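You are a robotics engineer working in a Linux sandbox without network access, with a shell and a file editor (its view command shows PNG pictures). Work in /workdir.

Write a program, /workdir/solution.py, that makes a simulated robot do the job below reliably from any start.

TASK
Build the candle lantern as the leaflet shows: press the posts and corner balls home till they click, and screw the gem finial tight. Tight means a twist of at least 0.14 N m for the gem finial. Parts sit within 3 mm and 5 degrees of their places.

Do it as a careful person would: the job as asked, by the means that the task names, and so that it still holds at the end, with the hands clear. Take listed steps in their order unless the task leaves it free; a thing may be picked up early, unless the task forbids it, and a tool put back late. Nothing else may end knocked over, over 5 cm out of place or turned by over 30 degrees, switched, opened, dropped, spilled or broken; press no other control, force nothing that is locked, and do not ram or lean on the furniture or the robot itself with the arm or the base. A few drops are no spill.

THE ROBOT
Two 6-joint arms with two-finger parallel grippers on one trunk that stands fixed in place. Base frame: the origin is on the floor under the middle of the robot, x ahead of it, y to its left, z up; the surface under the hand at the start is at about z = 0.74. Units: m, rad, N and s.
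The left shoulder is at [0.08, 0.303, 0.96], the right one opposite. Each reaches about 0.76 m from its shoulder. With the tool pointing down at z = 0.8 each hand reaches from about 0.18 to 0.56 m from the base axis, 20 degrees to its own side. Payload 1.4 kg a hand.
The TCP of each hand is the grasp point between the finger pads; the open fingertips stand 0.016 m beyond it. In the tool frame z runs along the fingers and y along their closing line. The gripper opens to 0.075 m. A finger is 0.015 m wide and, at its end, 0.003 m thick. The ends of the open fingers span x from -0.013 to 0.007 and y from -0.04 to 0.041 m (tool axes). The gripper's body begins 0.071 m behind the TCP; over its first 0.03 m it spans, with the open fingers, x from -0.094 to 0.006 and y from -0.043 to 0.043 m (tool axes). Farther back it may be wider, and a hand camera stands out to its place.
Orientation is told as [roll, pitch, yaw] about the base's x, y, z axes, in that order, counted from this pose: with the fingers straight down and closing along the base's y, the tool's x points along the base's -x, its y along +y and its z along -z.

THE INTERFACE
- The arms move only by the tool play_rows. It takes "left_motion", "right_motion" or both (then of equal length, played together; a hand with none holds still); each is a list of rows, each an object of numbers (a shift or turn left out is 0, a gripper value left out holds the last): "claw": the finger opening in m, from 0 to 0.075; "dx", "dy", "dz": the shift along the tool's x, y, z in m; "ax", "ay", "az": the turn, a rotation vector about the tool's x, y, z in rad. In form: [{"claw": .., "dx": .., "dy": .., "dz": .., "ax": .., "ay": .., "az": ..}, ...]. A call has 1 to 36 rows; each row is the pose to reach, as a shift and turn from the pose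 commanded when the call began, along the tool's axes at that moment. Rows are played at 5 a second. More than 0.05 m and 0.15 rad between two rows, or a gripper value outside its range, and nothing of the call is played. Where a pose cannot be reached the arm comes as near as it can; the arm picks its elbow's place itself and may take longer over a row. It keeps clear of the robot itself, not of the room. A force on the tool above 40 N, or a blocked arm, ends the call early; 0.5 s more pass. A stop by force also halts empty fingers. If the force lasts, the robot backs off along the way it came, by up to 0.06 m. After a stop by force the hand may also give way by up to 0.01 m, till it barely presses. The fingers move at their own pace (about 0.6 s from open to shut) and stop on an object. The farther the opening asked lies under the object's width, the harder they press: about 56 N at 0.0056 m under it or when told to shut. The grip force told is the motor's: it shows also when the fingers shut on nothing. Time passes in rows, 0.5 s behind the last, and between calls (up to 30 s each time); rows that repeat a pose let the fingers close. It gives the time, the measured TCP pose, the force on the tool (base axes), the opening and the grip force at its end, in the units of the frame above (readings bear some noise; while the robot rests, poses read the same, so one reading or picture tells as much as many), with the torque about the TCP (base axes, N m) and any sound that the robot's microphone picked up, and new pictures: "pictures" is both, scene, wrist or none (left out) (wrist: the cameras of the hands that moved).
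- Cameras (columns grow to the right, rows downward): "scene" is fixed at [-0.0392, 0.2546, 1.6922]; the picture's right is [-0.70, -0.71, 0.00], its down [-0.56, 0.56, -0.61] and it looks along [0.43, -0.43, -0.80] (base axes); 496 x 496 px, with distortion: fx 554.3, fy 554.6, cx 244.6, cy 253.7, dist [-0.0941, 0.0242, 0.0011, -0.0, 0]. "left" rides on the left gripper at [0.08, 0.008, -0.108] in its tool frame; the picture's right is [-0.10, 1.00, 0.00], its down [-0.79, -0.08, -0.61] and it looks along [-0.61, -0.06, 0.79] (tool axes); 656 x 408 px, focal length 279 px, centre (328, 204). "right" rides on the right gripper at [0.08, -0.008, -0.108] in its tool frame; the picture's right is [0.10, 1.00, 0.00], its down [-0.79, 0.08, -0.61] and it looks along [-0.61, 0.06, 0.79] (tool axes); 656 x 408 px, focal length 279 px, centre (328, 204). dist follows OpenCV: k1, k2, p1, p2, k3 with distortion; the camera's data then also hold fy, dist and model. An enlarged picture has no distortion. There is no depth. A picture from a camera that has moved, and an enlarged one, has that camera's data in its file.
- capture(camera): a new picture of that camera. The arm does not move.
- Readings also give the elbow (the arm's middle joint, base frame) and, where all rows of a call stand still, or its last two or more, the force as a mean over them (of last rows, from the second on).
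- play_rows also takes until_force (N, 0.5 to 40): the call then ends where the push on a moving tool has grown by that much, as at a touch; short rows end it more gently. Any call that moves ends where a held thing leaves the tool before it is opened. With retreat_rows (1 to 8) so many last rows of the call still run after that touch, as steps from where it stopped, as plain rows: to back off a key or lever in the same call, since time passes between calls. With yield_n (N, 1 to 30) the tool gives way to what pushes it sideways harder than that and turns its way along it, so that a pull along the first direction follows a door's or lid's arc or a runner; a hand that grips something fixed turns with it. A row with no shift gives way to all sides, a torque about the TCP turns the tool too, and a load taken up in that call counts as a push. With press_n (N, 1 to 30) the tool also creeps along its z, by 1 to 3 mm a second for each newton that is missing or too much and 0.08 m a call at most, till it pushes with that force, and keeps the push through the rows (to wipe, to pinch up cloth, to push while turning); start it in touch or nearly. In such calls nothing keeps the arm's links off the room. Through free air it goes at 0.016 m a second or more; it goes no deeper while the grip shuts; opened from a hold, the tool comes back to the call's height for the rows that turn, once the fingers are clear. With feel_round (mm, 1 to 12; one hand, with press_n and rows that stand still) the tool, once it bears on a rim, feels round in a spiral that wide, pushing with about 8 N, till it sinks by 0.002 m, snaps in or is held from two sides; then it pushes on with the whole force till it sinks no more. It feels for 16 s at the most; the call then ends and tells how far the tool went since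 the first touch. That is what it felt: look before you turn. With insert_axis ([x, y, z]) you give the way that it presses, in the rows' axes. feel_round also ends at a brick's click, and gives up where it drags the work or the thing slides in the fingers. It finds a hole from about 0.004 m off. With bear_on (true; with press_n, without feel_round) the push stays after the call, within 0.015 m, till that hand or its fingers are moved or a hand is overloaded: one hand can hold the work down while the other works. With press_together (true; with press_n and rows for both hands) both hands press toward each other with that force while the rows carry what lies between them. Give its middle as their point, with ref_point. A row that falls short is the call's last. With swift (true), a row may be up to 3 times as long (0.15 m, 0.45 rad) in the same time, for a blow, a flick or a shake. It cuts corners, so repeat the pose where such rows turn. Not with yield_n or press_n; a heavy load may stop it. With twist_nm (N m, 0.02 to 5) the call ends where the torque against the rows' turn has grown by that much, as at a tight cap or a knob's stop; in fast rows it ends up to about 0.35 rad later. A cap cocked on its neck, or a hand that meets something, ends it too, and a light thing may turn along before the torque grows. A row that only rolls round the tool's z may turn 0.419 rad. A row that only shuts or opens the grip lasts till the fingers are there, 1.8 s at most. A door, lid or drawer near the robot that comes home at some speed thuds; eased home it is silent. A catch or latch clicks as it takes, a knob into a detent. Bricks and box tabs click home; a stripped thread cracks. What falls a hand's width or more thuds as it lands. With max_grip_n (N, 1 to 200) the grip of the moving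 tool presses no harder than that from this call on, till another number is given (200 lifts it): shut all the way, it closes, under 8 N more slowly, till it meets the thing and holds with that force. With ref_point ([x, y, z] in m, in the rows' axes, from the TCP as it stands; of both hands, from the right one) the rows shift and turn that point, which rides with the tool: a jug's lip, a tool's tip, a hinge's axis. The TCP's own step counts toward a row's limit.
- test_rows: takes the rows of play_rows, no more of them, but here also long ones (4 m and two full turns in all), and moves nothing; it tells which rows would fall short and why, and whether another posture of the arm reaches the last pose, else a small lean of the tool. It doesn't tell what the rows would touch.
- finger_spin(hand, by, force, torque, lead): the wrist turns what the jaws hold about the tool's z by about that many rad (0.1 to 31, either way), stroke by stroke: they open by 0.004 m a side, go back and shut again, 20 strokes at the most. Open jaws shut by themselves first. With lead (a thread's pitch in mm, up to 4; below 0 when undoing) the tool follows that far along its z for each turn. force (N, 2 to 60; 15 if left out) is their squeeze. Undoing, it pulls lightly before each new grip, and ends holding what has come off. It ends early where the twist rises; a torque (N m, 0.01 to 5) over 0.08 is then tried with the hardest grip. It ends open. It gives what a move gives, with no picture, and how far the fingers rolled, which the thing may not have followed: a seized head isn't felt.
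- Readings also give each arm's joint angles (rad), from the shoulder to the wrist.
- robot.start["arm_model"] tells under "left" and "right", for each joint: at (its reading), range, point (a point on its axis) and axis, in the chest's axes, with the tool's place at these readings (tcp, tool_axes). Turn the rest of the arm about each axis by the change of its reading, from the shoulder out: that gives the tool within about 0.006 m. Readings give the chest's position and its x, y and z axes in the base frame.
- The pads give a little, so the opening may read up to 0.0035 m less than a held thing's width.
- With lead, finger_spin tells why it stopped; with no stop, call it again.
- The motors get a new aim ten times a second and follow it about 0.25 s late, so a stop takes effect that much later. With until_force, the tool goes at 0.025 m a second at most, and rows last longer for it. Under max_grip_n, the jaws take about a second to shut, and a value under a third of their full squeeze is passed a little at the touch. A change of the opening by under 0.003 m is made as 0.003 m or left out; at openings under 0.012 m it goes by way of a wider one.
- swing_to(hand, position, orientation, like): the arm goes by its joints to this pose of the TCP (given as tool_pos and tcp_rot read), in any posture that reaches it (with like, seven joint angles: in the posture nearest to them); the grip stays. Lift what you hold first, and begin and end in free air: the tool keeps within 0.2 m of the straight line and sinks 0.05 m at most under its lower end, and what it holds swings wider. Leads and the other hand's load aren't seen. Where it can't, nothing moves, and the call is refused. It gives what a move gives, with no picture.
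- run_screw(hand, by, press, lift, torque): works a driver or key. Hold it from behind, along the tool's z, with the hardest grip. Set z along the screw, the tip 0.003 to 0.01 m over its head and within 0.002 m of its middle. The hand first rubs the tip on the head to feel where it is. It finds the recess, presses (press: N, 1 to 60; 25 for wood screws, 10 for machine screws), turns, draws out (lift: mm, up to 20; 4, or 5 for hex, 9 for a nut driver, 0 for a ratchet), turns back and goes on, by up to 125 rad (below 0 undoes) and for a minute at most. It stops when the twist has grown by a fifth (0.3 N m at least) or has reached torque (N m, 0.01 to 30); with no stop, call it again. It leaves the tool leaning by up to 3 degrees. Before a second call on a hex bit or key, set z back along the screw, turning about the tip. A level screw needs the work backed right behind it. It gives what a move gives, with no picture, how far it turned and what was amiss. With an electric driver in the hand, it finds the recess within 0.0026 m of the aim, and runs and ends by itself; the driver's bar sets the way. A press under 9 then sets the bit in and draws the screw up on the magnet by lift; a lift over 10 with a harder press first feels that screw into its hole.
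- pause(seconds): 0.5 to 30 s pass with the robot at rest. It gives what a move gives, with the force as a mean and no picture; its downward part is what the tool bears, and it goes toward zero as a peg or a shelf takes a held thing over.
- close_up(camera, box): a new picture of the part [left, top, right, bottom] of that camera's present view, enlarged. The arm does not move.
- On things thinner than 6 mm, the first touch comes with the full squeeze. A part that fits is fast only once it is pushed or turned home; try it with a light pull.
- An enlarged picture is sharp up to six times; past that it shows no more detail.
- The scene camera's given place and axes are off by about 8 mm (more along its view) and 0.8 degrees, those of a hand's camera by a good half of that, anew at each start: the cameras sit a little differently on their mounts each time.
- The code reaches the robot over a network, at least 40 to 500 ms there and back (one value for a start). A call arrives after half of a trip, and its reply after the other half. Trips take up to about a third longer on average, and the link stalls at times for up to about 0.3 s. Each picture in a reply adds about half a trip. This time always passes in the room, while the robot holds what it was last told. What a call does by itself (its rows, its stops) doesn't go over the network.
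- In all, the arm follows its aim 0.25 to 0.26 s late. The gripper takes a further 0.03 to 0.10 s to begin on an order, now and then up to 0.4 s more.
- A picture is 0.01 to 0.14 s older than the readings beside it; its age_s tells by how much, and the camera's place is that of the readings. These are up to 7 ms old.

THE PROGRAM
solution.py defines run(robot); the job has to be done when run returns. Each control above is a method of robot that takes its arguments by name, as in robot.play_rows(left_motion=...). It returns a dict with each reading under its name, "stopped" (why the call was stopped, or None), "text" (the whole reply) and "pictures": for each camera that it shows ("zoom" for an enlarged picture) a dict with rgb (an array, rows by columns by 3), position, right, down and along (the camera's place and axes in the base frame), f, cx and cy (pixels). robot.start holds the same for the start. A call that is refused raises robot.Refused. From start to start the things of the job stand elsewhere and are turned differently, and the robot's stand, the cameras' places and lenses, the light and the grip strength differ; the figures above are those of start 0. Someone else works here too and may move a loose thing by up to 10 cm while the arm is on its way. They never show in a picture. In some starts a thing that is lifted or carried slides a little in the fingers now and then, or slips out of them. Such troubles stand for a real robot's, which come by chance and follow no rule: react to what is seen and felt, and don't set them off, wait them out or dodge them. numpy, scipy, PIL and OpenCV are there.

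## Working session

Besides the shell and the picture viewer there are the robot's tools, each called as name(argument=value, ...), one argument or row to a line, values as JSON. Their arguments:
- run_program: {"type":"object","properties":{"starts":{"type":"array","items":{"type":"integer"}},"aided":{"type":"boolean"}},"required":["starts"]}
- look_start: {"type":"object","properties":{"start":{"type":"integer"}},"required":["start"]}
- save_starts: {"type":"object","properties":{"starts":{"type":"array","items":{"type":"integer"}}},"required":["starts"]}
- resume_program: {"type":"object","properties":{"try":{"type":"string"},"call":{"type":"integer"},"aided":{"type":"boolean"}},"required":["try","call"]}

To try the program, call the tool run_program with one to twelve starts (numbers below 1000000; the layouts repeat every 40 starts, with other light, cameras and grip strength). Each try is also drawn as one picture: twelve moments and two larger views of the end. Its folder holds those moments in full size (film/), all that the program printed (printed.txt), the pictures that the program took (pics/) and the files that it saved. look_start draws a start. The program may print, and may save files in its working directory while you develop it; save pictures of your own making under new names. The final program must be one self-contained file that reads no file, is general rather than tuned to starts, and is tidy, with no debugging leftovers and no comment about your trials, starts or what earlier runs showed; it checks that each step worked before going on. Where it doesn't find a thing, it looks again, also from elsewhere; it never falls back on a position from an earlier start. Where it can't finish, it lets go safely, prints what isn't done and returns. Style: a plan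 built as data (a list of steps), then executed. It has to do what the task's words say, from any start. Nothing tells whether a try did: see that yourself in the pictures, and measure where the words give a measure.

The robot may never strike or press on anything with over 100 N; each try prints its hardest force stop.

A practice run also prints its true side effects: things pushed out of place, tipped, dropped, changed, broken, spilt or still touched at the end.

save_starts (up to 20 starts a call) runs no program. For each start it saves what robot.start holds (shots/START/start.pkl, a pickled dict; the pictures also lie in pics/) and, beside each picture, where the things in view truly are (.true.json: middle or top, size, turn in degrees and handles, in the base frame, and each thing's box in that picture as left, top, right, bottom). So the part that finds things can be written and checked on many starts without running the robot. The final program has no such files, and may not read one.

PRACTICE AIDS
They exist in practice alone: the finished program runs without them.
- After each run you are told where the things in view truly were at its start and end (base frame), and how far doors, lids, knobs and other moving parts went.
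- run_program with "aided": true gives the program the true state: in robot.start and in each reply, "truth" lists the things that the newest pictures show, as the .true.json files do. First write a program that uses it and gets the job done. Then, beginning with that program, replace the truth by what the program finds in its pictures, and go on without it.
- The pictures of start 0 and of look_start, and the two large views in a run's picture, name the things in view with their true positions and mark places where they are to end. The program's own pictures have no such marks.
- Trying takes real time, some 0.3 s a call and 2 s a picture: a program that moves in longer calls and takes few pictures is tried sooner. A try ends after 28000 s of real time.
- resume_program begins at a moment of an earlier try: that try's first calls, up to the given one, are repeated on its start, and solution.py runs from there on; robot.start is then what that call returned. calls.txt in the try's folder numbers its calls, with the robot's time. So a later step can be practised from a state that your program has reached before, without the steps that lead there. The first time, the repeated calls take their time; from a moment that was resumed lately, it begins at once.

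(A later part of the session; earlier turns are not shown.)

run_program(
  starts=[8,12,13,14,5,11,15,16,17,18],
)

```text
start 8: the program ran to its end; ended at 1893 s after 1426 calls; force stops 0; side effects: none; picture: runs/029_start8/film.png
truly, at the start (base frame, m): lantern plinth middle [0.507, 0.039, 0.753], turned 124.0 degrees; mirror pane middle [0.391, 0.328, 0.797], turned -88.0 degrees; lattice pane middle [0.458, 0.33, 0.797], turned -88.0 degrees; lattice pane middle [0.526, 0.333, 0.797], turned -88.0 degrees; lattice pane middle [0.594, 0.335, 0.797], turned -88.0 degrees; candle cup middle [0.363, -0.141, 0.76], turned 26.0 degrees; battery candle middle [0.423, -0.218, 0.781], turned 30.0 degrees; top frame middle [0.553, -0.175, 0.759], turned -90.0 degrees; lantern roof middle [0.583, -0.312, 0.774], turned -90.0 degrees; grooved post middle [0.397, 0.208, 0.808], turned -88.0 degrees; grooved post middle [0.465, 0.21, 0.808], turned -88.0 degrees; grooved post middle [0.533, 0.213, 0.808], turned -88.0 degrees; grooved post middle [0.6, 0.215, 0.808], turned -88.0 degrees; gem finial middle [0.346, -0.326, 0.755], turned 180.0 degrees; corner ball middle [0.431, -0.155, 0.758], turned -70.0 degrees; corner ball middle [0.46, -0.299, 0.758], turned 31.0 degrees
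truly, at the end (base frame, m): lantern plinth middle [0.39, 0.065, 0.753], turned 111.0 degrees; lattice pane middle [0.407, 0.019, 0.809], turned -159.0 degrees; lattice pane middle [0.343, 0.047, 0.809], turned 111.0 degrees; top frame middle [0.39, 0.065, 0.871], turned -69.0 degrees; lantern roof middle [0.39, 0.065, 0.895], turned -69.0 degrees; grooved post middle [0.325, 0.094, 0.808], turned 112.0 degrees; grooved post middle [0.361, 0.001, 0.808], turned -159.0 degrees; gem finial middle [0.39, 0.065, 0.924], turned 43.0 degrees; corner ball middle [0.321, 0.096, 0.885], turned 145.0 degrees; corner ball middle [0.421, 0.134, 0.885], turned -51.0 degrees; corner ball middle [0.359, -0.003, 0.885], turned -123.0 degrees; corner ball middle [0.458, 0.034, 0.885], turned 158.0 degrees; pane board middle [0.501, 0.292, 0.758], turned -88.0 degrees
calls 1426 done 19 793 fingers did not get hold of ball 4

start 12: the program ran to its end; ended at 1813 s after 1332 calls; force stops 0; side effects: none; picture: runs/029_start12/film.png
truly, at the start (base frame, m): lantern plinth middle [0.508, -0.144, 0.753], turned 27.0 degrees; mirror pane middle [0.385, 0.129, 0.797], turned -91.0 degrees; lattice pane middle [0.453, 0.128, 0.797], turned -91.0 degrees; lattice pane middle [0.521, 0.127, 0.797], turned -91.0 degrees; lattice pane middle [0.589, 0.126, 0.797], turned -91.0 degrees; candle cup middle [0.422, -0.301, 0.76], turned 172.0 degrees; battery candle middle [0.373, -0.413, 0.781], turned 53.0 degrees; top frame middle [0.553, -0.375, 0.759], turned -90.0 degrees; lantern roof middle [0.58, -0.624, 0.766], turned -114.0 degrees; grooved post middle [0.385, 0.009, 0.808], turned -91.0 degrees; grooved post middle [0.453, 0.008, 0.808], turned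 -91.0 degrees; grooved post middle [0.521, 0.007, 0.808], turned -91.0 degrees; grooved post middle [0.589, 0.006, 0.808], turned -91.0 degrees; gem finial middle [0.327, -0.551, 0.753], turned 79.0 degrees; corner ball middle [0.435, -0.534, 0.758], turned 43.0 degrees; corner ball middle [0.453, -0.48, 0.758], turned -90.0 degrees
truly, at the end (base frame, m): lantern plinth middle [0.372, -0.171, 0.753], turned 0.0 degrees; mirror pane middle [0.422, -0.171, 0.809], turned -90.0 degrees; lattice pane middle [0.372, -0.121, 0.809], turned -180.0 degrees; lattice pane middle [0.373, -0.221, 0.809], turned -180.0 degrees; lattice pane middle [0.322, -0.17, 0.809], turned -89.0 degrees; top frame middle [0.372, -0.171, 0.871], turned -91.0 degrees; lantern roof middle [0.372, -0.171, 0.895], turned -92.0 degrees; grooved post middle [0.421, -0.12, 0.808], turned -179.0 degrees; grooved post middle [0.422, -0.22, 0.808], turned -89.0 degrees; grooved post middle [0.321, -0.121, 0.808], turned 0.0 degrees; grooved post middle [0.322, -0.221, 0.808], turned 0.0 degrees; gem finial middle [0.372, -0.171, 0.924], turned -24.0 degrees; corner ball middle [0.424, -0.224, 0.885], turned -108.0 degrees; corner ball middle [0.319, -0.117, 0.885], turned 110.0 degrees; corner ball middle [0.318, -0.223, 0.885], turned 58.0 degrees; corner ball middle [0.425, -0.118, 0.885], turned -170.0 degrees
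calls 1332 done 19 577 pane 2 does not sit in its seat; 587 pane 2 is not where it should be; 596 pane 2 is not where it should be

start 13: the program ran to its end; ended at 1382 s after 1035 calls; force stops 0; side effects: none; picture: runs/029_start13/film.png
truly, at the start (base frame, m): lantern plinth middle [0.543, -0.099, 0.753], turned 6.0 degrees; mirror pane middle [0.378, 0.17, 0.797], turned -88.0 degrees; lattice pane middle [0.446, 0.172, 0.797], turned -88.0 degrees; lattice pane middle [0.514, 0.174, 0.797], turned -88.0 degrees; lattice pane middle [0.582, 0.176, 0.797], turned -88.0 degrees; candle cup middle [0.403, -0.295, 0.76], turned -90.0 degrees; battery candle middle [0.403, -0.375, 0.781], turned -90.0 degrees; top frame middle [0.553, -0.325, 0.759], turned -90.0 degrees; lantern roof middle [0.598, -0.517, 0.774], turned 133.0 degrees; grooved post middle [0.383, 0.05, 0.808], turned -88.0 degrees; grooved post middle [0.451, 0.052, 0.808], turned -88.0 degrees; grooved post middle [0.519, 0.054, 0.808], turned -88.0 degrees; grooved post middle [0.587, 0.056, 0.808], turned -88.0 degrees; gem finial middle [0.378, -0.455, 0.76], turned 127.0 degrees; corner ball middle [0.312, -0.362, 0.75], turned 138.0 degrees; corner ball middle [0.46, -0.386, 0.758], turned -139.0 degrees
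truly, at the end (base frame, m): lantern plinth middle [0.361, -0.159, 0.753], turned 7.0 degrees; mirror pane middle [0.411, -0.152, 0.809], turned -83.0 degrees; lattice pane middle [0.355, -0.11, 0.809], turned 7.0 degrees; lattice pane middle [0.368, -0.209, 0.809], turned -173.0 degrees; lattice pane middle [0.312, -0.166, 0.809], turned -83.0 degrees; candle cup middle [0.36, -0.159, 0.772], turned -81.0 degrees; battery candle middle [0.36, -0.158, 0.797], turned -177.0 degrees; top frame middle [0.36, -0.159, 0.871], turned -83.0 degrees; lantern roof middle [0.598, -0.517, 0.774], turned 133.0 degrees; grooved post middle [0.404, -0.103, 0.808], turned -174.0 degrees; grooved post middle [0.305, -0.115, 0.808], turned -170.0 degrees; grooved post middle [0.317, -0.215, 0.808], turned -173.0 degrees; gem finial middle [0.378, -0.455, 0.76], turned 127.0 degrees; corner ball middle [0.312, -0.362, 0.75], turned 138.0 degrees; corner ball middle [0.419, -0.205, 0.885], turned -91.0 degrees; corner ball middle [0.301, -0.112, 0.885], turned -90.0 degrees
STOP near right ball no hand can take the ball 4
calls 1035 done 15 82 cannot find tray; 380 right arm did not arrive (None); 409 plinth is not where it should be; 617 left arm finds no free way; 618 left arm finds no free way; 619 left arm finds no free way; 620 left arm finds no free way; 621 left arm finds no free way; 622 left arm finds no free way; 817 frame lies otherwise than it seemed; 1034 no hand can take ball 4; 1034 no hand can take ball 4; 1034 no han

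start 14: the program ran to its end; ended at 1621 s after 1414 calls; force stops 0; side effects: none; picture: runs/029_start14/film.png
truly, at the start (base frame, m): lantern plinth middle [0.465, 0.16, 0.753], turned 48.0 degrees; mirror pane middle [0.388, 0.438, 0.797], turned -91.0 degrees; lattice pane middle [0.456, 0.437, 0.797], turned -91.0 degrees; lattice pane middle [0.524, 0.436, 0.797], turned -91.0 degrees; lattice pane middle [0.592, 0.435, 0.797], turned -91.0 degrees; candle cup middle [0.392, -0.004, 0.76], turned 88.0 degrees; battery candle middle [0.311, -0.075, 0.759], turned 94.0 degrees; top frame middle [0.558, -0.058, 0.759], turned 51.0 degrees; lantern roof middle [0.6, -0.215, 0.774], turned -109.0 degrees; grooved post middle [0.388, 0.318, 0.808], turned -91.0 degrees; grooved post middle [0.456, 0.317, 0.808], turned -91.0 degrees; grooved post middle [0.524, 0.316, 0.808], turned -91.0 degrees; grooved post middle [0.592, 0.315, 0.808], turned -91.0 degrees; gem finial middle [0.367, -0.246, 0.76], turned 64.0 degrees; corner ball middle [0.518, -0.211, 0.758], turned 130.0 degrees; corner ball middle [0.432, -0.067, 0.758], turned -73.0 degrees
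truly, at the end (base frame, m): lantern plinth middle [0.396, 0.17, 0.753], turned 59.0 degrees; lattice pane middle [0.37, 0.127, 0.809], turned 149.0 degrees; lattice pane middle [0.353, 0.196, 0.809], turned -121.0 degrees; top frame middle [0.396, 0.17, 0.871], turned -32.0 degrees; lantern roof middle [0.395, 0.17, 0.895], turned -33.0 degrees; gem finial middle [0.395, 0.17, 0.924], turned 80.0 degrees; corner ball middle [0.469, 0.187, 0.885], turned 79.0 degrees; corner ball middle [0.322, 0.154, 0.885], turned 44.0 degrees; corner ball middle [0.379, 0.244, 0.885], turned -153.0 degrees; corner ball middle [0.412, 0.097, 0.885], turned -165.0 degrees; pane board middle [0.498, 0.396, 0.758], turned -91.0 degrees
calls 1414 done 19 499 pane 1 does not sit in its seat

start 5: the program ran to its end; ended at 109 s after 59 calls; force stops 0; side effects: none; picture: runs/029_start5/film.png
truly, at the start (base frame, m): lantern plinth middle [0.446, -0.132, 0.753], turned -7.0 degrees; mirror pane middle [0.227, 0.16, 0.797], turned -87.0 degrees; lattice pane middle [0.295, 0.164, 0.797], turned -87.0 degrees; lattice pane middle [0.363, 0.168, 0.797], turned -87.0 degrees; lattice pane middle [0.43, 0.172, 0.797], turned -87.0 degrees; candle cup middle [0.198, -0.252, 0.758], turned -41.0 degrees; battery candle middle [0.253, -0.375, 0.781], turned -90.0 degrees; top frame middle [0.403, -0.299, 0.759], turned -172.0 degrees; lantern roof middle [0.446, -0.46, 0.774], turned -176.0 degrees; grooved post middle [0.235, 0.04, 0.808], turned -87.0 degrees; grooved post middle [0.303, 0.044, 0.808], turned -87.0 degrees; grooved post middle [0.371, 0.048, 0.808], turned -87.0 degrees; grooved post middle [0.439, 0.052, 0.808], turned -87.0 degrees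; gem finial middle [0.241, -0.446, 0.76], turned 83.0 degrees; corner ball middle [0.303, -0.437, 0.758], turned 127.0 degrees; corner ball middle [0.317, -0.504, 0.758], turned 11.0 degrees
truly, at the end (base frame, m): lantern plinth middle [0.32, -0.087, 0.753], turned 17.0 degrees; mirror pane middle [0.227, 0.16, 0.797], turned -87.0 degrees; lattice pane middle [0.295, 0.164, 0.797], turned -87.0 degrees; lattice pane middle [0.363, 0.168, 0.797], turned -87.0 degrees; lattice pane middle [0.43, 0.172, 0.797], turned -87.0 degrees; battery candle middle [0.253, -0.375, 0.781], turned -90.0 degrees; top frame middle [0.403, -0.299, 0.759], turned -172.0 degrees; lantern roof middle [0.446, -0.46, 0.774], turned -176.0 degrees; grooved post middle [0.235, 0.04, 0.808], turned -87.0 degrees; grooved post middle [0.303, 0.044, 0.808], turned -87.0 degrees; grooved post middle [0.371, 0.048, 0.808], turned -87.0 degrees; grooved post middle [0.439, 0.052, 0.808], turned -87.0 degrees; gem finial middle [0.241, -0.446, 0.76], turned 83.0 degrees; corner ball middle [0.303, -0.437, 0.758], turned 127.0 degrees; corner ball middle [0.317, -0.504, 0.758], turned 11.0 degrees; corner ball middle [0.363, -0.413, 0.758], turned -89.0 degrees
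STOP cup in the ring no hand can take the cup
calls 59 done 1 58 no hand can take cup; 58 no hand can take cup; 58 no hand can take cup; 58 no hand can take cup; 58 no hand can take cup; 58 no hand can take cup; 58 no hand can take cup; 58 no hand can take cup; 58 no hand can take cup; 58 no hand can take cup; 58 no hand can take cup; 58 no hand can take cup

start 11: the program ran to its end; ended at 1608 s after 1399 calls; force stops 0; side effects: none; picture: runs/029_start11/film.png
truly, at the start (base frame, m): lantern plinth middle [0.47, -0.225, 0.753], turned -4.0 degrees; mirror pane middle [0.325, 0.078, 0.797], turned -91.0 degrees; lattice pane middle [0.393, 0.078, 0.797], turned -91.0 degrees; lattice pane middle [0.461, 0.077, 0.797], turned -91.0 degrees; lattice pane middle [0.529, 0.077, 0.797], turned -91.0 degrees; candle cup middle [0.355, -0.381, 0.76], turned 110.0 degrees; battery candle middle [0.374, -0.459, 0.781], turned 146.0 degrees; top frame middle [0.503, -0.394, 0.759], turned 87.0 degrees; lantern roof middle [0.543, -0.675, 0.771], turned -140.0 degrees; grooved post middle [0.326, -0.042, 0.808], turned -91.0 degrees; grooved post middle [0.394, -0.042, 0.808], turned -91.0 degrees; grooved post middle [0.462, -0.043, 0.808], turned -91.0 degrees; grooved post middle [0.53, -0.043, 0.808], turned -91.0 degrees; gem finial middle [0.474, -0.525, 0.76], turned -169.0 degrees; corner ball middle [0.417, -0.531, 0.758], turned 54.0 degrees; corner ball middle [0.322, -0.54, 0.758], turned -176.0 degrees
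truly, at the end (base frame, m): lantern plinth middle [0.392, -0.236, 0.753], turned 2.0 degrees; mirror pane middle [0.341, -0.238, 0.809], turned -88.0 degrees; lattice pane middle [0.394, -0.286, 0.809], turned -178.0 degrees; lattice pane middle [0.389, -0.185, 0.809], turned -177.0 degrees; lattice pane middle [0.441, -0.233, 0.809], turned -88.0 degrees; candle cup middle [0.391, -0.235, 0.772], turned 56.0 degrees; top frame middle [0.392, -0.236, 0.871], turned 92.0 degrees; lantern roof middle [0.392, -0.236, 0.895], turned -88.0 degrees; grooved post middle [0.344, -0.288, 0.808], turned -87.0 degrees; grooved post middle [0.34, -0.188, 0.808], turned -87.0 degrees; grooved post middle [0.444, -0.284, 0.808], turned -87.0 degrees; grooved post middle [0.44, -0.184, 0.808], turned -87.0 degrees; gem finial middle [0.392, -0.236, 0.924], turned -151.0 degrees; corner ball middle [0.446, -0.287, 0.885], turned 9.0 degrees; corner ball middle [0.443, -0.181, 0.885], turned -78.0 degrees; corner ball middle [0.337, -0.184, 0.885], turned 93.0 degrees
calls 1399 done 19 56 right arm did not arrive (stopped in row 5 (; 56 plinth is not where it should be; 74 cup is not where it should be

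start 15: the program ran to its end; ended at 1502 s after 1333 calls; force stops 0; side effects: none; picture: runs/029_start15/film.png
truly, at the start (base frame, m): lantern plinth middle [0.347, -0.144, 0.753], turned -104.0 degrees; mirror pane middle [0.23, 0.137, 0.797], turned -92.0 degrees; lattice pane middle [0.298, 0.134, 0.797], turned -92.0 degrees; lattice pane middle [0.366, 0.131, 0.797], turned -92.0 degrees; lattice pane middle [0.434, 0.128, 0.797], turned -92.0 degrees; candle cup middle [0.278, -0.349, 0.76], turned 131.0 degrees; battery candle middle [0.191, -0.422, 0.778], turned 112.0 degrees; top frame middle [0.401, -0.37, 0.759], turned -88.0 degrees; lantern roof middle [0.436, -0.506, 0.774], turned -88.0 degrees; grooved post middle [0.227, 0.017, 0.808], turned -92.0 degrees; grooved post middle [0.295, 0.014, 0.808], turned -92.0 degrees; grooved post middle [0.363, 0.011, 0.808], turned -92.0 degrees; grooved post middle [0.431, 0.008, 0.808], turned -92.0 degrees; gem finial middle [0.216, -0.526, 0.76], turned -170.0 degrees; corner ball middle [0.295, -0.438, 0.758], turned 19.0 degrees; corner ball middle [0.363, -0.466, 0.758], turned 100.0 degrees
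truly, at the end (base frame, m): lantern plinth middle [0.343, -0.131, 0.753], turned -107.0 degrees; lattice pane middle [0.357, -0.083, 0.809], turned 163.0 degrees; lattice pane middle [0.329, -0.179, 0.809], turned 163.0 degrees; lattice pane middle [0.295, -0.117, 0.809], turned -107.0 degrees; top frame middle [0.342, -0.13, 0.871], turned -107.0 degrees; lantern roof middle [0.342, -0.13, 0.895], turned -16.0 degrees; grooved post middle [0.376, -0.193, 0.808], turned -107.0 degrees; grooved post middle [0.28, -0.164, 0.808], turned -17.0 degrees; gem finial middle [0.342, -0.13, 0.924], turned -30.0 degrees; corner ball middle [0.307, -0.064, 0.885], turned 59.0 degrees; corner ball middle [0.378, -0.196, 0.885], turned -53.0 degrees; corner ball middle [0.276, -0.165, 0.885], turned -100.0 degrees; corner ball middle [0.408, -0.094, 0.885], turned 139.0 degrees; roof board middle [0.358, -0.426, 0.758], turned -88.0 degrees
calls 1333 done 19 100 cannot find candle

start 16: the program ran to its end; ended at 1486 s after 1379 calls; force stops 0; side effects: none; picture: runs/029_start16/film.png
truly, at the start (base frame, m): lantern plinth middle [0.431, -0.168, 0.753], turned 87.0 degrees; mirror pane middle [0.329, 0.112, 0.797], turned -86.0 degrees; lattice pane middle [0.397, 0.116, 0.797], turned -86.0 degrees; lattice pane middle [0.465, 0.121, 0.797], turned -86.0 degrees; lattice pane middle [0.532, 0.126, 0.797], turned -86.0 degrees; candle cup middle [0.332, -0.332, 0.76], turned 57.0 degrees; battery candle middle [0.362, -0.441, 0.781], turned -86.0 degrees; top frame middle [0.496, -0.365, 0.759], turned -139.0 degrees; lantern roof middle [0.548, -0.515, 0.774], turned -86.0 degrees; grooved post middle [0.339, -0.008, 0.808],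 turned -86.0 degrees; grooved post middle [0.406, -0.003, 0.808], turned -86.0 degrees; grooved post middle [0.474, 0.001, 0.808], turned -86.0 degrees; grooved post middle [0.542, 0.006, 0.808], turned -86.0 degrees; gem finial middle [0.365, -0.551, 0.76], turned -86.0 degrees; corner ball middle [0.303, -0.535, 0.75], turned -150.0 degrees; corner ball middle [0.416, -0.492, 0.758], turned -86.0 degrees
truly, at the end (base frame, m): lantern plinth middle [0.35, -0.139, 0.753], turned 85.0 degrees; mirror pane middle [0.399, -0.144, 0.809], turned -96.0 degrees; lattice pane middle [0.354, -0.089, 0.809], turned 175.0 degrees; lattice pane middle [0.345, -0.189, 0.809], turned 175.0 degrees; lattice pane middle [0.3, -0.135, 0.809], turned -96.0 degrees; top frame middle [0.35, -0.139, 0.871], turned -96.0 degrees; lantern roof middle [0.35, -0.139, 0.895], turned -97.0 degrees; grooved post middle [0.404, -0.094, 0.808], turned 174.0 degrees; grooved post middle [0.395, -0.194, 0.808], turned 175.0 degrees; grooved post middle [0.304, -0.085, 0.808], turned -5.0 degrees; grooved post middle [0.295, -0.184, 0.808], turned -96.0 degrees; gem finial middle [0.35, -0.139, 0.924], turned 15.0 degrees; corner ball middle [0.291, -0.186, 0.885], turned 2.0 degrees; corner ball middle [0.303, -0.081, 0.885], turned 73.0 degrees; corner ball middle [0.397, -0.198, 0.885], turned -128.0 degrees; corner ball middle [0.408, -0.092, 0.885], turned -156.0 degrees
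calls 1379 done 19 69 plinth is not where it should be

start 17: the program ran to its end; ended at 1980 s after 1314 calls; force stops 0; side effects: none; picture: runs/029_start17/film.png
truly, at the start (base frame, m): lantern plinth middle [0.494, -0.193, 0.753], turned -92.0 degrees; mirror pane middle [0.337, 0.068, 0.797], turned -85.0 degrees; lattice pane middle [0.405, 0.073, 0.797], turned -85.0 degrees; lattice pane middle [0.472, 0.079, 0.797], turned -85.0 degrees; lattice pane middle [0.54, 0.084, 0.797], turned -85.0 degrees; candle cup middle [0.33, -0.374, 0.76], turned -30.0 degrees; battery candle middle [0.325, -0.449, 0.781], turned 156.0 degrees; top frame middle [0.488, -0.388, 0.759], turned 171.0 degrees; lantern roof middle [0.577, -0.65, 0.771], turned 136.0 degrees; grooved post middle [0.348, -0.052, 0.808], turned -85.0 degrees; grooved post middle [0.416, -0.046, 0.808], turned -85.0 degrees; grooved post middle [0.484, -0.041, 0.808], turned -85.0 degrees; grooved post middle [0.551, -0.035, 0.808], turned -85.0 degrees; gem finial middle [0.36, -0.586, 0.76], turned -90.0 degrees; corner ball middle [0.498, -0.652, 0.749], turned 143.0 degrees; corner ball middle [0.304, -0.612, 0.75], turned -114.0 degrees
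truly, at the end (base frame, m): lantern plinth middle [0.392, -0.201, 0.753], turned -91.0 degrees; mirror pane middle [0.524, -0.152, 0.746], turned 146.0 degrees; lattice pane middle [0.394, -0.151, 0.809], turned 179.0 degrees; lattice pane middle [0.393, -0.251, 0.809], turned 179.0 degrees; lattice pane middle [0.343, -0.201, 0.809], turned -91.0 degrees; top frame middle [0.393, -0.201, 0.871], turned -1.0 degrees; lantern roof middle [0.392, -0.201, 0.895], turned 179.0 degrees; grooved post middle [0.443, -0.152, 0.808], turned 179.0 degrees; grooved post middle [0.343, -0.15, 0.808], turned -91.0 degrees; grooved post middle [0.342, -0.25, 0.808], turned -1.0 degrees; gem finial middle [0.392, -0.201, 0.924], turned -154.0 degrees; corner ball middle [0.447, -0.149, 0.885], turned 108.0 degrees; corner ball middle [0.341, -0.147, 0.885], turned -66.0 degrees; corner ball middle [0.339, -0.253, 0.885], turned -116.0 degrees; corner ball middle [0.445, -0.255, 0.885], turned 73.0 degrees; roof board middle [0.469, -0.481, 0.758], turned -90.0 degrees
calls 1314 done 19

start 18: the program ran to its end; ended at 1317 s after 849 calls; force stops 0; side effects: none; picture: runs/029_start18/film.png
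truly, at the start (base frame, m): lantern plinth middle [0.516, -0.041, 0.753], turned -111.0 degrees; mirror pane middle [0.348, 0.239, 0.797], turned -92.0 degrees; lattice pane middle [0.416, 0.236, 0.797], turned -92.0 degrees; lattice pane middle [0.484, 0.234, 0.797], turned -92.0 degrees; lattice pane middle [0.552, 0.232, 0.797], turned -92.0 degrees; candle cup middle [0.368, -0.217, 0.76], turned 178.0 degrees; battery candle middle [0.355, -0.328, 0.781], turned -90.0 degrees; top frame middle [0.493, -0.233, 0.759], turned 98.0 degrees; lantern roof middle [0.535, -0.414, 0.774], turned -90.0 degrees; grooved post middle [0.345, 0.119, 0.808], turned -92.0 degrees; grooved post middle [0.413, 0.116, 0.808], turned -92.0 degrees; grooved post middle [0.481, 0.114, 0.808], turned -92.0 degrees; grooved post middle [0.549, 0.112, 0.808], turned -92.0 degrees; gem finial middle [0.35, -0.438, 0.76], turned -90.0 degrees; corner ball middle [0.294, -0.214, 0.75], turned 157.0 degrees; corner ball middle [0.336, -0.276, 0.758], turned -66.0 degrees
truly, at the end (base frame, m): lantern plinth middle [0.384, -0.062, 0.753], turned -135.0 degrees; mirror pane middle [0.348, 0.239, 0.797], turned -92.0 degrees; lattice pane middle [0.416, 0.236, 0.797], turned -92.0 degrees; lattice pane middle [0.484, 0.234, 0.797], turned -92.0 degrees; lattice pane middle [0.552, 0.232, 0.797], turned -92.0 degrees; candle cup middle [0.368, -0.217, 0.76], turned 178.0 degrees; battery candle middle [0.355, -0.328, 0.781], turned -90.0 degrees; top frame middle [0.493, -0.233, 0.759], turned 98.0 degrees; lantern roof middle [0.535, -0.414, 0.774], turned -90.0 degrees; grooved post middle [0.345, 0.119, 0.808], turned -92.0 degrees; grooved post middle [0.413, 0.116, 0.808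], turned -92.0 degrees; grooved post middle [0.481, 0.114, 0.808], turned -92.0 degrees; grooved post middle [0.549, 0.112, 0.808], turned -92.0 degrees; gem finial middle [0.35, -0.438, 0.76], turned -90.0 degrees; corner ball middle [0.294, -0.214, 0.75], turned 157.0 degrees; corner ball middle [0.336, -0.276, 0.758], turned -66.0 degrees
STOP plinth within reach the plinth does not go in
calls 849 done 0 143 plinth does not go in; 206 plinth does not go in; 271 plinth does not go in; 335 plinth does not go in; 398 plinth does not go in; 461 plinth does not go in; 524 plinth does not go in; 587 plinth does not go in; 652 plinth does not go in; 714 plinth does not go in; 776 plinth does not go in; 839 plinth does not go in
```

```bash
cd /workdir; cp -r src tmp/src_029; cat src/l_plan.py; cat dev/lg.sh
```

```text
# ---------------------------------------------------------------------------
# The plan
# ---------------------------------------------------------------------------

Step = collections.namedtuple("Step", "name skill kind mate seat within pushes guide", defaults=(None, None, None, MM, (), None))


def seat_at(x, y, z, quarter=0):
    return pose(np.array([x, y, z]) * MM, QUARTERS[quarter])


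FAR_TO_NEAR = {"far left": (1, 1), "far right": (1, -1), "near left": (-1, 1), "near right": (-1, -1)}
PLAN = [
    Step("plinth within reach", Builder.bring_near, PLINTH, within=4 * MM),
    Step("cup in the ring", Builder.assemble, CUP, "plinth", seat_at(0, 0, 20)),
    Step("candle in the cup", Builder.assemble, CANDLE, "cup", seat_at(0, 0, 4)),
    *(Step(f"{corner} post", Builder.assemble, POST, "plinth", seat_at(50 * x, 50 * y, 20), pushes=(18, 26, 32))
      for corner, (x, y) in FAR_TO_NEAR.items()),
    Step("mirror pane at the back", Builder.assemble, MIRROR, "plinth", seat_at(50, 0, 20, 1), guide=POST),
    Step("left lattice pane", Builder.assemble, PANE, "plinth", seat_at(0, 50, 20), guide=POST),
    Step("right lattice pane", Builder.assemble, PANE, "plinth", seat_at(0, -50, 20), guide=POST),
    Step("front lattice pane", Builder.assemble, PANE, "plinth", seat_at(-50, 0, 20, 1), guide=POST),
    Step("top frame", Builder.assemble, FRAME, "plinth", seat_at(0, 0, 120), guide=POST),
    *(Step(f"{corner} ball", Builder.assemble, BALL, "frame", seat_at(53 * x, 53 * y, 22.3), pushes=(12, 20, 28))
      for corner, (x, y) in FAR_TO_NEAR.items()),
    Step("roof", Builder.assemble, ROOF, "frame", seat_at(0, 0, 14.3)),
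    Step("gem finial on its stud", Builder.assemble, FINIAL, "roof", raised(seat_at(0, 0, 37.5), THREAD), 0.7 * MM),
    Step("gem finial screwed tight", Builder.tighten, FINIAL, "roof", seat_at(0, 0, 37.5), 0.7 * MM),
]
HIGH_SEATS = [(step.kind, step.seat) for step in PLAN if step.kind in (MIRROR, PANE)] + [(FINIAL, seat_at(0, 0, 178))]
MOVES, SETBACKS = 70, 12    # the most that one step may take


def carry_out(builder, step):
    """Works on a step until it reports that it is done; after a setback it looks again and goes on from there."""
    setbacks, builder.shunned = [], []
    for _ in range(MOVES):
        missing = builder.missing()
        try:
            builder.search(missing)
            if step.skill(builder, step):
                return
        except (Trouble, builder.robot.Refused) as trouble:
            log("TROUBLE", step.name, ":", trouble)
            setbacks += [str(trouble)] * (4 if builder.missing() and missing else 1)
            builder.shunned += [builder.aim] if builder.aim else []
            if len(setbacks) >= SETBACKS:
                break
    raise Trouble(setbacks[-1] if setbacks else "it does not come to an end")


def withdraw(builder):
    """Puts down what the hands hold and takes them away from the work."""
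    for arm in builder.arms * 2:
        try:
            if arm.held:
                builder.put_down(arm)
            builder.park(arm)
        except (Trouble, builder.robot.Refused) as trouble:
            print(f"While clearing the {arm.name} hand: {trouble}.")


def run(robot):
    builder = Builder(robot)
    left = list(PLAN)
    try:
        while left:
            carry_out(builder, left[0])
            left.pop(0)
    except Trouble as trouble:
        print(f"Stopped at '{left[0].name}': {trouble}.")
    withdraw(builder)
    print("Not done: " + "; ".join(step.name for step in left) + "." if left else "The lantern is built.")
#!/bin/bash
# lg.sh RUN START [from] [to] [grep -v pattern]
f=/workdir/runs/$(printf %03d $1)_start$2/log.txt; [ -f $f ] || f=$(ls /workdir/runs/$(printf %03d $1)_*/log.txt | head -1)
awk -v a=${3:-0} -v b=${4:-99999} '{if(substr($1,1,1)=="["){n=substr($1,2)+0} if(n>=a&&n<=b)print}' $f | sed -E 's/^\[([0-9]+) [0-9]+ [0-9]+s\]/\1/; s/ +/ /g; s/play_rows/pl/; s/measure/m/' | grep -Ev "${5:-^$}" | cut -c1-${W:-170}
```

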